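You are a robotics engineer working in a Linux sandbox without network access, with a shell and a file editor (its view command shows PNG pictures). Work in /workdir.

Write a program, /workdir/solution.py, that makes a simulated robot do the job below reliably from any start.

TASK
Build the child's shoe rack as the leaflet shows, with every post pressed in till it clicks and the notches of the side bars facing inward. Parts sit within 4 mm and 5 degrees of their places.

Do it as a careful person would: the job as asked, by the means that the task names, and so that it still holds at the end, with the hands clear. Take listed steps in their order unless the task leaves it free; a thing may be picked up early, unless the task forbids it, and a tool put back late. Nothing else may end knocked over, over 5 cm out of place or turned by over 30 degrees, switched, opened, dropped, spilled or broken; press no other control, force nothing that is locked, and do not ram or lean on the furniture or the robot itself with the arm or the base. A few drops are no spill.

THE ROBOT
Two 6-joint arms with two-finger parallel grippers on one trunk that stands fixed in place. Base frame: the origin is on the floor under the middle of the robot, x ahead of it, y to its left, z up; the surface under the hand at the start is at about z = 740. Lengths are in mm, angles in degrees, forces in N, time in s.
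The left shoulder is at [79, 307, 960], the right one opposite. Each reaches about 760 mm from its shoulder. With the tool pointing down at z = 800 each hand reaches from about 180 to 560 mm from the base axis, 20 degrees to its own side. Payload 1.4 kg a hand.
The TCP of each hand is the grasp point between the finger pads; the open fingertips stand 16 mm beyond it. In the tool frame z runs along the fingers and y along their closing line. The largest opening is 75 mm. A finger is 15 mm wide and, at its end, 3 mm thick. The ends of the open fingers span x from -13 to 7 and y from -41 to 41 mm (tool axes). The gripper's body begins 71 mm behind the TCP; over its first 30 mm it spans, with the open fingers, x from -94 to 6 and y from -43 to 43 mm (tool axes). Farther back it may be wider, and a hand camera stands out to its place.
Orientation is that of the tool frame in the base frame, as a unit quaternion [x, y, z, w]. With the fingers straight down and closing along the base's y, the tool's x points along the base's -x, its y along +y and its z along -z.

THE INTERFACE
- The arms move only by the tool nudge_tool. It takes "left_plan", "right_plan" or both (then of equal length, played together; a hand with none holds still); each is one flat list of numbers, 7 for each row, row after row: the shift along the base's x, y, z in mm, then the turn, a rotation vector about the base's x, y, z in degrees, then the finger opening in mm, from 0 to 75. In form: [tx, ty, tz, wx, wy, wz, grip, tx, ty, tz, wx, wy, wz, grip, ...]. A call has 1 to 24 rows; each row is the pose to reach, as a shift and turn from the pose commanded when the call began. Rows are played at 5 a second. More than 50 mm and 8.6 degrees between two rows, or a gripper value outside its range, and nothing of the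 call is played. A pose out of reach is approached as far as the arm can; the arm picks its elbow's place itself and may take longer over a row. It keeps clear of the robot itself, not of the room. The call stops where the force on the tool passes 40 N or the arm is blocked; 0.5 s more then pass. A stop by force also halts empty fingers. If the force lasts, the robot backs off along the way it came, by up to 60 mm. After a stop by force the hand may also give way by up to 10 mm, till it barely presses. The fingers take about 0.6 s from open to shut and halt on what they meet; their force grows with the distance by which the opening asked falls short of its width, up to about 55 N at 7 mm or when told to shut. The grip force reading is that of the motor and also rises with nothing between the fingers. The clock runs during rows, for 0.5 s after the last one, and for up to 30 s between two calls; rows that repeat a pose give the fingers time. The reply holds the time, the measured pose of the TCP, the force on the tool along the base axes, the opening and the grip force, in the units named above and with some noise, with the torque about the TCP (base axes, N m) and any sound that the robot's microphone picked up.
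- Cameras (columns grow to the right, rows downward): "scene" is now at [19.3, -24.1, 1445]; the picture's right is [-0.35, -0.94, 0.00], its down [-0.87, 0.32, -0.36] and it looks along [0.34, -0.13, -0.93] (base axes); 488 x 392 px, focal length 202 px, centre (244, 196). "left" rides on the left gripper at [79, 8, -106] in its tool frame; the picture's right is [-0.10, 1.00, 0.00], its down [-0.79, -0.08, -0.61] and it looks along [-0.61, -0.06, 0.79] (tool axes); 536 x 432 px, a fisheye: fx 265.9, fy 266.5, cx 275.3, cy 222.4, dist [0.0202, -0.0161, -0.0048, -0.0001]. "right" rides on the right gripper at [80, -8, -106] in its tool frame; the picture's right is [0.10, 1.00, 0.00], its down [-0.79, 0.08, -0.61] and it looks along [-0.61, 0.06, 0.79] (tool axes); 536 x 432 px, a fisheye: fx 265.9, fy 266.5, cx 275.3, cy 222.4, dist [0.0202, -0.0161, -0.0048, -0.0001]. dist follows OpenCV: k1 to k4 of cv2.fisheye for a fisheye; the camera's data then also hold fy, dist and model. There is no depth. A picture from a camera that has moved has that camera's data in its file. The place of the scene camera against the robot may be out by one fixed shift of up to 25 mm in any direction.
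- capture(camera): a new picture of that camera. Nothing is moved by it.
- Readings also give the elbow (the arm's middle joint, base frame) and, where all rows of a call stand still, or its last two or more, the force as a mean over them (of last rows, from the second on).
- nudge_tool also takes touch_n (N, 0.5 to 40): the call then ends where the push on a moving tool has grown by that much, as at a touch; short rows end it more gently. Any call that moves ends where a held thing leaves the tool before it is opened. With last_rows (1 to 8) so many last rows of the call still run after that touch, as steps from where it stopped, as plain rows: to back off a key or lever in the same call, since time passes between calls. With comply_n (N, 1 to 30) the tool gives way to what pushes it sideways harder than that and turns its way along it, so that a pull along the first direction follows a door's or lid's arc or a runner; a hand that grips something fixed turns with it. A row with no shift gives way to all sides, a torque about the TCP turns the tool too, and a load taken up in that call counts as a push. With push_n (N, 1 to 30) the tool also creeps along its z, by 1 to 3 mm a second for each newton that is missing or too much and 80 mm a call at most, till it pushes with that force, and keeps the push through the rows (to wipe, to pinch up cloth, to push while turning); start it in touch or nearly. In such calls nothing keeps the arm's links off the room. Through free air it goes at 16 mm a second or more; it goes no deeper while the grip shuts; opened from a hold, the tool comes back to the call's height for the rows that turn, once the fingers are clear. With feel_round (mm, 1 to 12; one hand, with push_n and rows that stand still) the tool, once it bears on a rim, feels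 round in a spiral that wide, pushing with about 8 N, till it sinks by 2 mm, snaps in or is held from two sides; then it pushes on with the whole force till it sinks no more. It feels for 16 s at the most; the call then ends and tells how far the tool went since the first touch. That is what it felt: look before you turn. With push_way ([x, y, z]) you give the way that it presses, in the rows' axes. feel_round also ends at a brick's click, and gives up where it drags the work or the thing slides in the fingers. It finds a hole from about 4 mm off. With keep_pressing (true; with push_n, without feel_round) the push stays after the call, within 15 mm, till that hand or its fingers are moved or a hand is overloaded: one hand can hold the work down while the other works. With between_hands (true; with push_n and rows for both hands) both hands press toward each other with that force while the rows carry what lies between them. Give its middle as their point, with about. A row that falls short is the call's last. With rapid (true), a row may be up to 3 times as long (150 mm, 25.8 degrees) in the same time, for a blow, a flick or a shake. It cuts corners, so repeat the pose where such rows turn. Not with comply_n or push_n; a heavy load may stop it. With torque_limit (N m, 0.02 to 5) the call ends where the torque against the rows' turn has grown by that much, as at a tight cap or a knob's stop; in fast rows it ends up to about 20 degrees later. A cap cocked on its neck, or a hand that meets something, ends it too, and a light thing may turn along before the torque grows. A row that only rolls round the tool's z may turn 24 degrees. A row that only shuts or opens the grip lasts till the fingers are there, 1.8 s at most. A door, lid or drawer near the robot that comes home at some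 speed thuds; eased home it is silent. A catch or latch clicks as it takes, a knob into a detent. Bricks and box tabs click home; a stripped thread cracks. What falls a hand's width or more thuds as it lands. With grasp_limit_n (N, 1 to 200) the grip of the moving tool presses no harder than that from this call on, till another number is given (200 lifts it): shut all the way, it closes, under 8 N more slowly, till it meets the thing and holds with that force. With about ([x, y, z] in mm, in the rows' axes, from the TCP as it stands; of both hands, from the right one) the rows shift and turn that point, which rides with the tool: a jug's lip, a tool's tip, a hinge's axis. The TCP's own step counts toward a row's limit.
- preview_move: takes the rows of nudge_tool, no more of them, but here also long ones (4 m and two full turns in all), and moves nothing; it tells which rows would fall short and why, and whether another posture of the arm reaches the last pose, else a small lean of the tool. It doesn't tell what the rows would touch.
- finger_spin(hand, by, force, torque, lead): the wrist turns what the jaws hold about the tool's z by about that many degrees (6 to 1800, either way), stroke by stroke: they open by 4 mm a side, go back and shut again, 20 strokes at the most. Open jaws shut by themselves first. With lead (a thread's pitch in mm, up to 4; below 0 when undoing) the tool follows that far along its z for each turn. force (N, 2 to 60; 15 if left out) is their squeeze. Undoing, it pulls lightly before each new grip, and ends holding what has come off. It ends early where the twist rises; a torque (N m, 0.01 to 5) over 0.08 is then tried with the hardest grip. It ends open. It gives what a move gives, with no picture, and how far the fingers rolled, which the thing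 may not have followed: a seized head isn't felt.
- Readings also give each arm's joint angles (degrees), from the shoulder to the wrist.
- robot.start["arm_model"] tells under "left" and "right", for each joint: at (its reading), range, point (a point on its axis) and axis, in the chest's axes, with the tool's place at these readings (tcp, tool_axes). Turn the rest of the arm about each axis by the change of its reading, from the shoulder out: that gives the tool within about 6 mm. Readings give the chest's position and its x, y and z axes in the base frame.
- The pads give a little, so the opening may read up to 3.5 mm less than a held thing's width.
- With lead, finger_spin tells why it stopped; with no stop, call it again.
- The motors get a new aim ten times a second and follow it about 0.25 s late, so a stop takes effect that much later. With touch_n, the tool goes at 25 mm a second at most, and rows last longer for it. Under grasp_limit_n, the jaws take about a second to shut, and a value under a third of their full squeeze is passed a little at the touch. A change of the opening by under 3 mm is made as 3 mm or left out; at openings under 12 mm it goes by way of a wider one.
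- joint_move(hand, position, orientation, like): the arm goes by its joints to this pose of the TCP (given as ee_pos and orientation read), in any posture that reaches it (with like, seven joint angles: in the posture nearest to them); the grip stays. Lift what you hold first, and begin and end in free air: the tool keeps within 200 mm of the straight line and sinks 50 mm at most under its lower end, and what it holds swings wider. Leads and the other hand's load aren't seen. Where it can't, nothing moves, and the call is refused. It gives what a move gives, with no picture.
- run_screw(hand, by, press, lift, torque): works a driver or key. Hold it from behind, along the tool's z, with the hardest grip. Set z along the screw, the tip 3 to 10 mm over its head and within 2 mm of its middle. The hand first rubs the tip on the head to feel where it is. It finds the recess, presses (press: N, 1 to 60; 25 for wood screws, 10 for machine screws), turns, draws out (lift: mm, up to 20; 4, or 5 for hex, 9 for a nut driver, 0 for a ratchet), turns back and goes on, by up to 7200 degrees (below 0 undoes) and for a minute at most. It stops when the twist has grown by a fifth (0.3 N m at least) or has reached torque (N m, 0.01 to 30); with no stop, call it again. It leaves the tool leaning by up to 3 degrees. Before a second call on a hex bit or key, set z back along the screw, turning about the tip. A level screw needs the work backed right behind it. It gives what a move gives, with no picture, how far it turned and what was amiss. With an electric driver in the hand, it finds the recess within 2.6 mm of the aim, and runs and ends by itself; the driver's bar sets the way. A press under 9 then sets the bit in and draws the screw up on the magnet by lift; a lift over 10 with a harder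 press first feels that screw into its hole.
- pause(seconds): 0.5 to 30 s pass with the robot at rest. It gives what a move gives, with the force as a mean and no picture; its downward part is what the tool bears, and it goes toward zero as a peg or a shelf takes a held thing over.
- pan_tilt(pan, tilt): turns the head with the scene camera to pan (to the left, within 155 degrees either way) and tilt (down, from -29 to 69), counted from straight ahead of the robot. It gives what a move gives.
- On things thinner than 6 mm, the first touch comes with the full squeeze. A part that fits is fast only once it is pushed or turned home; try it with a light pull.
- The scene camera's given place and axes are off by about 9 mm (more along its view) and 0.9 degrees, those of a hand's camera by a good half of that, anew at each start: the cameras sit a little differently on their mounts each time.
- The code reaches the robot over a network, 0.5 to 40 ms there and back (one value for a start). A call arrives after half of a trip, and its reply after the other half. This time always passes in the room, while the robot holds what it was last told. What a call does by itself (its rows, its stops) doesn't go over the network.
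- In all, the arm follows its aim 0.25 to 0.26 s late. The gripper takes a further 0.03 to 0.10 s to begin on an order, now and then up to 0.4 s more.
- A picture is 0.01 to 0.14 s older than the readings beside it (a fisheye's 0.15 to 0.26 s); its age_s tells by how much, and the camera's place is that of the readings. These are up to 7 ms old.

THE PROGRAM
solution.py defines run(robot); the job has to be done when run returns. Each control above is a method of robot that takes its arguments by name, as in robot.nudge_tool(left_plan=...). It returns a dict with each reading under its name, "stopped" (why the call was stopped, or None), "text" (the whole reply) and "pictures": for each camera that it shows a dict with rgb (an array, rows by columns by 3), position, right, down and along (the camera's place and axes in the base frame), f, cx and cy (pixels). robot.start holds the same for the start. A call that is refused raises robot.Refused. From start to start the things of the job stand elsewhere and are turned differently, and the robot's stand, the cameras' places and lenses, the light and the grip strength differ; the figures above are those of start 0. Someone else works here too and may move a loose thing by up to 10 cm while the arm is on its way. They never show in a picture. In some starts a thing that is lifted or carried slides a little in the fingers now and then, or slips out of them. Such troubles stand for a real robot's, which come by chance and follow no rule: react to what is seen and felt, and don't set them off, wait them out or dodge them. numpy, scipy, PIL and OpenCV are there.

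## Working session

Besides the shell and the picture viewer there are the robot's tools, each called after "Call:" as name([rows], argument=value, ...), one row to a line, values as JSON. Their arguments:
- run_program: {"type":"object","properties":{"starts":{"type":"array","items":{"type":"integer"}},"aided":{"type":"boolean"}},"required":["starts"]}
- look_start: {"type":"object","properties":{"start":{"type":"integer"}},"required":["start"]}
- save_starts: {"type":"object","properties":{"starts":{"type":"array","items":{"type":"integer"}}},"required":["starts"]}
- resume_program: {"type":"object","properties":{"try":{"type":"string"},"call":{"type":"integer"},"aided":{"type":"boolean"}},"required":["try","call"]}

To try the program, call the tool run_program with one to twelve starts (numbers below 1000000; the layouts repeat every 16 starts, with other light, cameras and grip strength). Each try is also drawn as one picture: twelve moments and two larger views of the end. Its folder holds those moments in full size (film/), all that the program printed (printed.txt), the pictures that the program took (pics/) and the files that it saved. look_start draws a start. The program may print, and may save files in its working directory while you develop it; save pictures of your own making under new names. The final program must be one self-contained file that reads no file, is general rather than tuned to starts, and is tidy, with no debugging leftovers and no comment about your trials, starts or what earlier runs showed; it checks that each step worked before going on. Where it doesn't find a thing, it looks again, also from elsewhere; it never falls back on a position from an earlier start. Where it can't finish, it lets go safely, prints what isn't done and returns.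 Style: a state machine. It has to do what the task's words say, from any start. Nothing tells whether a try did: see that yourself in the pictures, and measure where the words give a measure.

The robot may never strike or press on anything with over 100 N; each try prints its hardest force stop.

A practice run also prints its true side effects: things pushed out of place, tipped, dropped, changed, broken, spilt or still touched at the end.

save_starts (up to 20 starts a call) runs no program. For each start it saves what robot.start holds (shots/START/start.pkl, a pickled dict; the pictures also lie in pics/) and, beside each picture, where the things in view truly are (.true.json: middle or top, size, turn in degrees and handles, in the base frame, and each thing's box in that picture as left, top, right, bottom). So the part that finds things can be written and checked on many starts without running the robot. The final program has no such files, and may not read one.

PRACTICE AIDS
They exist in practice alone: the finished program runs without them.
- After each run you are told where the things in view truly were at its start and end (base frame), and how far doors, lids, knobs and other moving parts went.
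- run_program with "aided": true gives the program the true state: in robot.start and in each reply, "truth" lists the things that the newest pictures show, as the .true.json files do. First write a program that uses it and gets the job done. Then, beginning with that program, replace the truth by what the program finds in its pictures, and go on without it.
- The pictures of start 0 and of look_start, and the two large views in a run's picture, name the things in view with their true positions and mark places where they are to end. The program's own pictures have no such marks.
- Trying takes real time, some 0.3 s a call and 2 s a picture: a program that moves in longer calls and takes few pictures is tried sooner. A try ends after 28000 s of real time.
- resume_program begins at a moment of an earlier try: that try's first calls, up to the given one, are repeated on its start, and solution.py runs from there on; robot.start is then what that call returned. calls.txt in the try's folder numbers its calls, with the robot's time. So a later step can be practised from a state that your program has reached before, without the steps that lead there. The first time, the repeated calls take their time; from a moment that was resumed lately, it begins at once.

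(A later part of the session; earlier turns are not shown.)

```bash
cd /workdir && wc -l src/*.py && cat src/a_geometry.py src/b_shapes.py
```

```text
   230 src/a_geometry.py
   260 src/b_shapes.py
   206 src/c_belief.py
   487 src/d_sight.py
   145 src/e_room.py
   217 src/f_arm.py
   286 src/g_plan.py
   601 src/h_job.py
  2432 total
"""Builds the child's shoe rack with two soft arms and their hand cameras.

Lengths are in mm, forces in N and angles in radians unless a name or a call says degrees.
Poses are 4 x 4 matrices in the base frame; small changes of pose are twists (shift, turn).
"""
import collections
import contextlib
import functools
import itertools
import re

import cv2
import numpy as np
from scipy.ndimage import gaussian_filter1d, maximum_filter
from scipy.optimize import linear_sum_assignment
from scipy.sparse.csgraph import dijkstra
from scipy.spatial.transform import Rotation

HANDS = ("left", "right")
OTHER = {"left": "right", "right": "left"}
TABLE = 740.0
DEG = np.pi / 180
UP = np.array([0.0, 0.0, 1.0])


class Trouble(Exception):
    """A step did not work; the state machine decides what to try next."""


class NoWay(Trouble):
    """An arm can't get to a pose; nothing has been touched."""


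# ---------------------------------------------------------------- geometry

def norm(v):
    return np.linalg.norm(v, axis=-1)


def unit(v):
    v = np.asarray(v, float)
    return v / (norm(v)[..., None] + 1e-12)


def hat(w):
    return np.array([[0, -w[2], w[1]], [w[2], 0, -w[0]], [-w[1], w[0], 0.0]])


def expm(w):
    angle = np.sqrt(w[0] ** 2 + w[1] ** 2 + w[2] ** 2)
    if angle < 1e-12:
        return np.eye(3)
    K = hat(np.asarray(w) / angle)
    return np.eye(3) + np.sin(angle) * K + (1 - np.cos(angle)) * K @ K


def logm(R):
    return Rotation.from_matrix(R).as_rotvec()


def pose(R, p):
    T = np.eye(4)
    T[:3, :3], T[:3, 3] = R, p
    return T


def at(x, y=0.0, z=0.0):
    return pose(np.eye(3), [x, y, z])


def turn(axis, degrees):
    return pose(expm(degrees * DEG * np.eye(3)["xyz".index(axis)]), 0)


def twist(d):
    return pose(expm(d[3:]), d[:3])


def inv(T):
    R = T[:3, :3].T
    return pose(R, -R @ T[:3, 3])


def apply(T, P):
    return np.asarray(P, float) @ np.swapaxes(T[..., :3, :3], -1, -2) + (T[:3, 3] if T.ndim == 2 else T[..., None, :3, 3])


def shifted(T, d):
    T = T.copy()
    T[..., :3, 3] += d
    return T


def adjoint(T):
    """Takes a twist from the axes of T to those of the base."""
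    A = np.zeros((6, 6))
    A[:3, :3] = A[3:, 3:] = T[:3, :3]
    A[:3, 3:] = hat(T[:3, 3]) @ T[:3, :3]
    return A


def between(A, B):
    """Shift and turn, in base axes, that lead from pose A to pose B."""
    return np.r_[B[:3, 3] - A[:3, 3], logm(B[:3, :3] @ A[:3, :3].T)]


def spread(shift, degrees):
    """Covariance of a twist from its standard deviations along and about the three axes."""
    return np.diag(np.r_[np.broadcast_to(shift, 3), np.broadcast_to(degrees, 3) * DEG] ** 2)


def carried(covariance, frame, T):
    """The covariance of a twist in the axes of the frame, as that of pose T in its own axes."""
    A = adjoint(inv(T) @ frame)
    return A @ covariance @ A.T


def local(A, B):
    """The twist, in the axes of A, that leads to B."""
    return between(np.eye(4), inv(A) @ B)


def aligned(a, b):
    """The smallest turn that takes direction a to direction b."""
    axis = np.cross(a, b)
    return pose(expm(unit(axis) * np.arctan2(norm(axis), a @ b)), 0)


def tool(p, azimuth=0.0, tilt=0.0):
    """A hand at p that points down, tilted toward the azimuth (both in degrees)."""
    return at(*p) @ turn("z", azimuth) @ turn("y", 180 - tilt)


def heading(v):
    return np.arctan2(v[1], v[0]) / DEG


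# ---------------------------------------------------------------- kinematics

JOINTS = [0, 1, 3, 4, 5, 6]


def turned(axis, angle, v):
    """Vectors v turned about a unit axis, for arrays of angles."""
    c, s = np.cos(angle)[..., None], np.sin(angle)[..., None]
    return v * c + np.cross(axis, v) * s + axis * (np.sum(axis * v, -1)[..., None] * (1 - c))


def angle_about(axis, a, b):
    """The angle about the axis that takes a to b."""
    along = np.sum(a * axis, -1) * np.sum(b * axis, -1)
    return np.arctan2(np.sum(axis * np.cross(a, b), -1), np.sum(a * b, -1) - along)


class Kinematics:
    """One arm: a swivel, three parallel pitch joints and two crossing wrist joints."""

    def __init__(self, start, hand):
        model, chest = start["arm_model"][hand], np.array(start["chest position"])
        self.home = np.array(model["at"])[JOINTS] * DEG
        self.limits = np.array(model["range"])[JOINTS] * DEG
        self.points = np.array(model["point"])[JOINTS] + chest
        self.axes = unit(np.array(model["axis"])[JOINTS])
        axes = Rotation.from_matrix(np.array(model["tool_axes"]).T).as_matrix()
        self.tcp = pose(axes, model["tcp"] + chest)
        p, a = self.points, self.axes
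        self.wrist = p[5] + a[5] * ((p[4] - p[5]) @ a[5])

    def frames(self, q):
        """How each link has moved from its home pose: (..., 6, 4, 4)."""
        q = np.asarray(q) - self.home
        out = np.zeros(q.shape + (4, 4))
        T = np.eye(4)
        for i in range(6):
            K = hat(self.axes[i])
            R = np.eye(3) + np.sin(q[..., i, None, None]) * K + (1 - np.cos(q[..., i, None, None])) * (K @ K)
            E = np.zeros(R.shape[:-2] + (4, 4))
            E[..., :3, :3], E[..., :3, 3], E[..., 3, 3] = R, self.points[i] - R @ self.points[i], 1
            T = out[..., i, :, :] = T @ E
        return out

    def forward(self, q):
        return self.frames(q)[..., 5, :, :] @ self.tcp

    def joint_lines(self, q):
        F = self.frames(q)
        R = F[..., :3, :3]
        return (R @ self.points[..., None])[..., 0] + F[..., :3, 3], (R @ self.axes[..., None])[..., 0]

    def jacobian(self, q, point):
        """Motion of a point that rides with the tool, and the tool's turn, for each joint."""
        p, a = self.joint_lines(q)
        return np.swapaxes(np.concatenate([np.cross(a, np.asarray(point)[..., None, :] - p), a], -1), -1, -2)

    def weight_torque(self, q):
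        """About what each joint bears of the arm's weight, in N m."""
        p, a = self.joint_lines(q)
        hand = p[5] + 0.35 * (self.forward(q)[:3, 3] - p[5])
        masses = [(1, (p[1] + p[2]) / 2, 1.2), (2, (p[2] + p[3]) / 2, 1.0), (3, p[4], 0.45), (4, p[5], 0.4),
                  (5, hand, 0.7)]
        return sum(np.sum(a * np.cross(c - p, -0.00981 * m * UP), 1) * (np.arange(6) <= link) for link, c, m in masses)

    def inverse(self, T):
        """Joint angles for an array of tool poses; NaN where the arm is too short."""
        p, a = self.points, self.axes
        M = T @ inv(self.tcp)
        R = M[..., :3, :3]
        wrist = R @ self.wrist + M[..., :3, 3] - p[0]
        q1 = angle_about(a[0], self.wrist - p[0], wrist)
        wrist, roll = turned(a[0], -q1, wrist) + p[0], turned(a[0], -q1, R @ a[5])
        yaw = unit(np.cross(a[1], roll)) * np.sign(np.cross(a[1], a[5]) @ a[4])
        pitch = angle_about(a[1], a[4], yaw)
        q5 = angle_about(yaw, turned(a[1], pitch, a[5]), roll)
        q6 = angle_about(roll, yaw, turned(a[0], -q1, R @ a[4]))
        flat = np.eye(3) - np.outer(a[1], a[1])
        goal = (wrist - turned(a[1], pitch, self.wrist - p[3]) - p[1]) @ flat
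        upper, fore = (p[2] - p[1]) @ flat, (p[3] - p[2]) @ flat
        cos = (np.sum(goal ** 2, -1) - upper @ upper - fore @ fore) / (2 * norm(upper) * norm(fore))
        bend = angle_about(a[1], upper, fore)
        q3 = np.sign(bend) * np.arccos(np.where(np.abs(cos) < 1, cos, np.nan)) - bend
        q2 = angle_about(a[1], upper + turned(a[1], q3, fore), goal)
        q = self.home + np.stack([q1, q2, q3, pitch - q2 - q3, q5, q6], -1)
        middle = self.limits.mean(1)
        return (q - middle + np.pi) % (2 * np.pi) - np.pi + middle

    def margin(self, q, elbow=22):
        """Distance to the nearest end of a joint's range, in degrees; the elbow is to stay bent by the given angle."""
        limits = self.limits.copy()
        limits[2, 0] = elbow * DEG
        return np.nan_to_num(np.minimum(q - limits[:, 0], limits[:, 1] - q).min(-1) / DEG, nan=-90.0)
# ---------------------------------------------------------------- shapes

RING = np.array([[np.cos(a), np.sin(a), 0] for a in np.arange(24) * np.pi / 12])


def spaced(a, b, step):
    """Points spread evenly between a and b, the ends left out."""
    a, b = np.asarray(a, float), np.asarray(b, float)
    n = max(1, int(norm(b - a) / step))
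    return a + (np.arange(n)[:, None] + 0.5) / n * (b - a)


def cast_balls(balls, eye, rays):
    """How far each ray goes till it meets each ball (x, y, z, r)."""
    offset = balls[:, :3] - eye
    along = rays @ offset.T
    square = along ** 2 - np.sum(offset ** 2, 1) + balls[:, 3] ** 2
    depth = np.sqrt(np.maximum(square, 0))
    return np.where((square > 0) & (along + depth > 0), along - depth, np.inf)


class Shape:
    """Boxes (x0, x1, y0, y1, z0, z1), tubes (x, y, z0, z1, r), domes (x, y, z, r, height), dark holes (x, y, z, r)."""

    def __init__(self, boxes=(), tubes=(), domes=(), holes=(), step=5.0):
        self.boxes = np.array(boxes, float).reshape(-1, 3, 2)
        self.tubes = np.array(tubes, float).reshape(-1, 5)
        self.domes = np.array(domes, float).reshape(-1, 5)
        self.holes = np.array(holes, float).reshape(-1, 4)
        self.step = step
        lines = []
        for box, axis, i, j in itertools.product(self.boxes, range(3), range(2), range(2)):
            ends = box.T.copy()
            ends[:, axis - 1], ends[:, axis - 2] = box[axis - 1, i], box[axis - 2, j]
            lines.append((spaced(*ends, step), np.eye(3)[axis]))
        for x, y, z0, z1, r in self.tubes:
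            lines += [(RING * r + [x, y, z], np.cross(UP, RING)) for z in (z0, z1)]
        self.lines = lines
        self.points = np.vstack([p for p, _ in lines] + [[[x, y, z + h]] for x, y, z, _, h in self.domes])
        self.low, self.high = self.points.min(0), self.points.max(0)
        self.ball = np.r_[self.low + self.high, norm(self.high - self.low)] / 2
        self.corners = np.array(list(itertools.product(*zip(self.low, self.high))))

    def outline(self, eye, focal):
        """Points of the silhouette seen from the eye, with the direction that leads out of it."""
        lines = list(self.lines)
        for x, y, z0, z1, r in self.tubes:
            toward = np.r_[eye[:2] - [x, y], 0]
            spread = np.arccos(min(r / (norm(toward) + 1e-9), 1))
            for side in (-spread, spread):
                foot = r * unit(turned(UP, side, toward)) + [x, y, 0]
                lines.append((spaced(foot + z0 * UP, foot + z1 * UP, 3), UP))
        for x, y, z, r, height in self.domes:
            size = np.array([r, r, height])
            toward = (eye - [x, y, z]) / size
            ring = apply(aligned(UP, unit(toward)), RING)
            rim = toward / (toward @ toward) + np.sqrt(max(1 - 1 / (toward @ toward), 0)) * ring
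            lines.append((rim * size + [x, y, z], np.cross(toward, ring) * size))
        points = np.vstack([p for p, _ in lines])
        rays = points - eye
        out = unit(np.cross(np.vstack([np.broadcast_to(d, p.shape) for p, d in lines]), rays))
        a, b = (self.cast(eye, unit(rays + k * out)) for k in (-0.05, 0.05))
        edge = (np.isinf(a) ^ np.isinf(b)) & (np.abs(np.minimum(a, b) - norm(rays)) < 5)
        points, rays, out = points[edge], rays[edge], np.where(np.isinf(a)[:, None], -out, out)[edge]
        pixel = out * norm(rays)[:, None] / focal
        clear = np.isinf(self.cast(eye, unit(rays + 2.5 * pixel))) & np.isfinite(self.cast(eye, unit(rays - 2 * pixel)))
        return points[clear], out[clear]

    def cast(self, eye, rays):
        """How far each ray goes till it meets the shape; inf if it never does."""
        rays = np.where(np.abs(rays) < 1e-9, 1e-9, rays)
        ends = (self.boxes - eye[:, None]) / rays[:, None, :, None]
        enter, leave = np.minimum(ends[..., 0], ends[..., 1]).max(2), np.maximum(ends[..., 0], ends[..., 1]).min(2)
        hits = [np.where((enter < leave) & (enter > 0), enter, np.inf)]
        offset = eye[:2] - self.tubes[:, :2]
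        a, b = np.sum(rays[:, :2] ** 2, 1)[:, None], rays[:, :2] @ offset.T
        root = np.sqrt(np.maximum(b * b - a * (np.sum(offset ** 2, 1) - self.tubes[:, 4] ** 2), 0))
        z0, z1 = ((self.tubes[:, i] - eye[2]) / rays[:, 2:] for i in (2, 3))
        enter, leave = np.maximum((-b - root) / a, np.minimum(z0, z1)), np.minimum((root - b) / a, np.maximum(z0, z1))
        hits.append(np.where((enter < leave) & (enter > 0), enter, np.inf))
        for x, y, z, r, height in self.domes:
            squash = np.array([1, 1, r / height])
            ball = np.array([[x, y, z * squash[2], r]])
            hits.append(cast_balls(ball, eye * squash, unit(rays * squash)) / norm(rays * squash)[:, None])
        return np.hstack(hits).min(1)

    def shows_hole(self, eye, rays):
        found = np.zeros(len(rays), bool)
        for x, y, z, r in self.holes:
            found |= norm(eye[:2] + rays[:, :2] * (z - eye[2]) / (rays[:, 2:] + 1e-9) - [x, y]) < r
        return found

    def distance(self, points):
        beyond = np.abs(points[:, None] - self.boxes.mean(2)) - (self.boxes[..., 1] - self.boxes[..., 0]) / 2
        tubes = self.tubes.copy()
        tubes[:, 3] = self.high[2]
        around = np.stack([norm(points[:, None, :2] - tubes[:, :2]) - tubes[:, 4],
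                           np.maximum(tubes[:, 2] - points[:, 2:], points[:, 2:] - tubes[:, 3])], -1)
        return np.hstack([norm(np.maximum(d, 0)) + np.minimum(d.max(2), 0) for d in (beyond, around)]).min(1)


class Rod(Shape):
    """A glossy rod along z, of which a band of the given half width stands out in a picture; its end faces don't."""

    def __init__(self, radius, length, band):
        super().__init__(tubes=[(0, 0, -length / 2, length / 2, radius)])
        self.radius, self.half, self.band = radius, length / 2, band

    def outline(self, eye, focal):
        toward = unit(eye * [1, 1, 0])
        side = np.cross(UP, toward)
        axis = spaced((3 - self.half) * UP, (self.half - 3) * UP, self.half / 24)
        points, out = [axis + self.band * side, axis - self.band * side], [0 * axis + side, 0 * axis - side]
        for end in (-UP, UP):
            across = np.linspace(-0.6, 0.6, 6)[:, None] * self.band / self.radius
            facing = across * side + np.sqrt(1 - across ** 2) * toward
            points.append(self.radius * facing + self.half * end)
            square = unit(np.cross(np.cross(UP, facing), points[-1] - eye))
            out.append(square * np.sign(square @ end)[:, None])
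        return np.vstack(points), np.vstack(out)


# ---------------------------------------------------------------- the parts, as the leaflet's kit has them

SOCKET_X, SOCKET_Y, NOTCH_PITCH = 155.8, 72.5, 40.5
SOCKETS = [(x, y) for x in (-SOCKET_X, SOCKET_X) for y in (-SOCKET_Y, SOCKET_Y)]
POST_MIDDLE, STOREY, BAR_FOOT, RAIL_MIDDLE = 67.0, 122.0, 108.0, 134.0
GROOVES = np.arange(-100, 101, 40)
BEVEL = 1.3
LEAFLET_LEAN, LEAFLET_HEIGHT = 65.0, 260.0


class Kind:
    """A kind of thing: its shape and colour, its long axis, and the ways in which it can lie on the table.

    Its footprint is made of rectangles (x, y, half length, half breadth); its solid is a plainer shape to keep clear of.
    """

    def __init__(self, name, shape, colour, axis, rests, width=0.0, weight=0.0, footprint=None, solid=None):
        self.name, self.shape, self.colour, self.rests = name, shape, colour, rests
        self.width, self.weight = width, weight
        self.axis = np.eye(3)["xyz".index(axis)]
        self.round = isinstance(shape, Rod)
        size = shape.high - shape.low
        self.length, self.breadth = size @ self.axis, np.median(size)
        self.ends = shape.ball[:3] + np.outer([-0.5, 0.5], self.axis * (self.length - self.breadth))
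        self.balls = np.array([np.r_[p, self.breadth / 2] for p in np.linspace(*self.ends, int(self.length / 16))])
        self.solid = solid or shape
        self.footprint = np.array(footprint or [(0, 0, self.length / 2, self.breadth / 2)])


def bar_shape(capped):
    """A side bar along y; its notches open upward and toward +x."""
    cuts = [-61] + [y + d for y in (-NOTCH_PITCH, 0, NOTCH_PITCH) for d in (-7.25, 7.25)] + [61]
    boxes = [(-9.2, 9.2, -61, 61, 8.4, 19), (-9.2, -6, -61, 61, 19, 33.7)]
    boxes += [(-6, 9.2, y0, y1, 19, 33.7) for y0, y1 in zip(cuts[::2], cuts[1::2])]
    ends = (-SOCKET_Y, SOCKET_Y)
    if capped:
        return Shape(boxes, [(0, y, 0, 31.5, 12.5) for y in ends], [(0, y, 30, 12.9, 8.4) for y in ends], step=3)
    return Shape(boxes, [(0, y, 0, 40, 12.5) for y in ends], holes=[(0, y, 40, 11) for y in ends], step=3)


def shelf_shape():
    boxes = [(x - 9, x + 9, -62.5, 62.5, 4.5, 19.5) for x in (-SOCKET_X, SOCKET_X)]
    boxes += [(-150, 150, y - 11.5, y + 11.5, 11.5, 17.5) for y in np.arange(-1.5, 2) * 32.1]
    return Shape(boxes, [(x, y, 7, 26, 12.5) for x, y in SOCKETS], holes=[(x, y, 26, 11) for x, y in SOCKETS], step=7)


def holder_shape():
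    boxes = [(x - 10, x + 10, -120, 120, 0, 12) for x in (-110, 110)] + [(-100, 100, -10, 10, 0, 4)]
    boxes += [(x - 10, x + 10, y - 2.5, y + 2.5, 12, 20) for x in (-110, 110) for y in np.r_[GROOVES - 9, GROOVES + 9]]
    return Shape(boxes, step=7)


def bar_rests(height):
    lying = [at(0, 0, 12.5) @ turn("z", -90) @ turn("y", roll) @ at(0, 0, -height / 2) for roll in (90, -90)]
    return [turn("z", -90)] + lying


SHELF = Kind("shelf", shelf_shape(), "teal", "x", [np.eye(4)])
BLOCK = Kind("post block", Shape([(-46.3, 46.3, -100, 100, 0, 30)], step=6), "wood", "y", [turn("z", -90)])
HOLDER = Kind("rail holder", holder_shape(), "wood", "x", [np.eye(4)],
              footprint=[(-110, 0, 10, 120), (110, 0, 10, 120), (0, 0, 100, 10)],
              solid=Shape([(-120, -100, -120, 120, 0, 20), (100, 120, -120, 120, 0, 20), (-100, 100, -10, 10, 0, 4)]))
POST = Kind("post", Rod(8, 118, 7.3), "black", "z", [at(0, 0, 8) @ turn("y", 90)], 16, 0.25)
RAIL = Kind("rail", Rod(6, 320, 5.6), "silver", "z", [at(0, 0, 6) @ turn("y", 90)], 12, 0.6)
MIDDLE_BAR = Kind("middle bar", bar_shape(False), "teal", "y", bar_rests(40), 18.4, 0.4)
TOP_BAR = Kind("top bar", bar_shape(True), "orange", "y", bar_rests(38), 18.4, 0.4)
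BARS = (MIDDLE_BAR, TOP_BAR)
KIT = [SHELF, BLOCK, HOLDER] + [POST] * 8 + [MIDDLE_BAR] * 2 + [TOP_BAR] * 2 + [RAIL] * 6
SEATED = spread(0.3, 0.3)
STORES = {BLOCK: (POST, [at(x, y, POST_MIDDLE) for x in (-25, 25) for y in (-75, -25, 25, 75)], spread([0.4, 0.4, 0.3], 0.6)),
          HOLDER: (RAIL, [at(0, y, 18) @ turn("y", 90) for y in GROOVES], spread([0.2, 0.5, 0.5], 0.1))}


# ---------------------------------------------------------------- the robot's own shape

MOUNTS = {"left": pose(expm(np.radians([-28.44, -31.35, 91.78])), [78.85, 7.82, -105.57]),
          "right": pose(expm(np.radians([-30.6, -27.74, 81.11])), [79.26, -7.82, -106.42])}
FINGER = np.array([  # z, thickness, bevel of the inner face, x of the back edge
    [-71, 10, 3, -50], [-45, 22, 2.9, -50], [-42, 20.24, 2.78, -47.77], [-32, 16.14, 2.15, -40.6],
    [-20, 11.09, 1.43, -32.88], [-9, 6.84, 0.8, -26.06], [-2, 5.71, 0.31, -21.54], [6, 4.24, 0.05, -15.89],
    [13, 3.13, 0.11, -9.23], [16, 2.79, 0, -6.4]])
FINGER_FRONT = 5.7
WIDE = 75.0


def finger_at(z):
    return [np.interp(z, FINGER[:, 0], FINGER[:, i]) for i in (1, 2, 3)]


def finger_edges():
    """The three edges of each wide open finger that its camera sees."""
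    z = np.r_[15.5, 15, 14, np.arange(13, -42, -1.5)]
    thickness, bevel, back = finger_at(z)
    front = FINGER_FRONT + 0 * z
    return np.array([np.c_[x, side * (WIDE / 2 + y), z] for side in (-1, 1)
                     for x, y in ((front, thickness), (front, bevel), (back, 0 * z))])


@functools.lru_cache(maxsize=None)
def hand_balls(opening):
    """Balls (x, y, z, r) in tool axes that fill the hand, and the room that each is to be given."""
    balls = []
    for side, z in itertools.product((-1, 1), (14.4, 7, -2, -11, -21, -33, -46, -61)):
        thickness, _, back = finger_at(z)
        r = thickness / 2 + 0.2
        balls += [(x, side * (opening + thickness) / 2, z, r, max(0, -z / 12))
                  for x in np.linspace(back + r, FINGER_FRONT - r, 3)]
    balls += [(x, y, -86, 17, 8) for x in (-79, -56, -32, -9) for y in (-28, 0, 28)]
    balls += [(-44, 0, z, 36, 12) for z in (-125, -160, -195)]
    balls += [(15, 0, -112, 12, 8), (40, 0, -120, 12, 8), (65, 0, -126, 12, 8), (86, 0, -115, 21, 8)]
    return np.array(balls)[:, :4], np.array(balls)[:, 4]


def moved_balls(T, balls):
    centres = apply(T, balls[:, :3])
    return np.concatenate([centres, np.broadcast_to(balls[:, 3:], centres.shape[:-1] + (1,))], -1)


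def ball_gaps(a, b):
    """The least gap between two sets of balls."""
    squares = np.sum(a[..., None, :3] ** 2, -1) + np.sum(b[..., None, :, :3] ** 2, -1)
    squares = squares - 2 * a[..., :3] @ np.swapaxes(b[..., :3], -1, -2)
    return (np.sqrt(np.maximum(squares, 0)) - a[..., 3:] - b[..., None, :, 3]).min((-2, -1))


LINK_BALLS, UPPER_ARM = 14, 7


def arm_balls(kin, q, opening):
    """The balls of the hand and then, from the wrist to the foot, those of the links; with their room."""
    points, axes = kin.joint_lines(q)
    shoulder, elbow, wrist, yaw = (points[..., i, :] for i in (1, 2, 3, 4))
    centres = [yaw, yaw - 35 * axes[..., 4, :]] + [wrist + k * (elbow - wrist) for k in (0, 0.2, 0.4, 0.6, 0.8)]
    centres += [elbow + k * (shoulder - elbow) for k in (0, 0.2, 0.4, 0.6, 0.8, 1)] + [shoulder - 40 * UP]
    radii = np.array([42, 38, 44, 40, 45, 50, 55, 55, 45, 42, 42, 42, 50, 50.0])
    links = np.concatenate([np.stack(centres, -2), np.broadcast_to(radii[:, None], q.shape[:-1] + (LINK_BALLS, 1))], -1)
    balls, room = hand_balls(round(opening))
    return np.concatenate([moved_balls(kin.forward(q), balls), links], -2), np.r_[room, [15] * LINK_BALLS]
```

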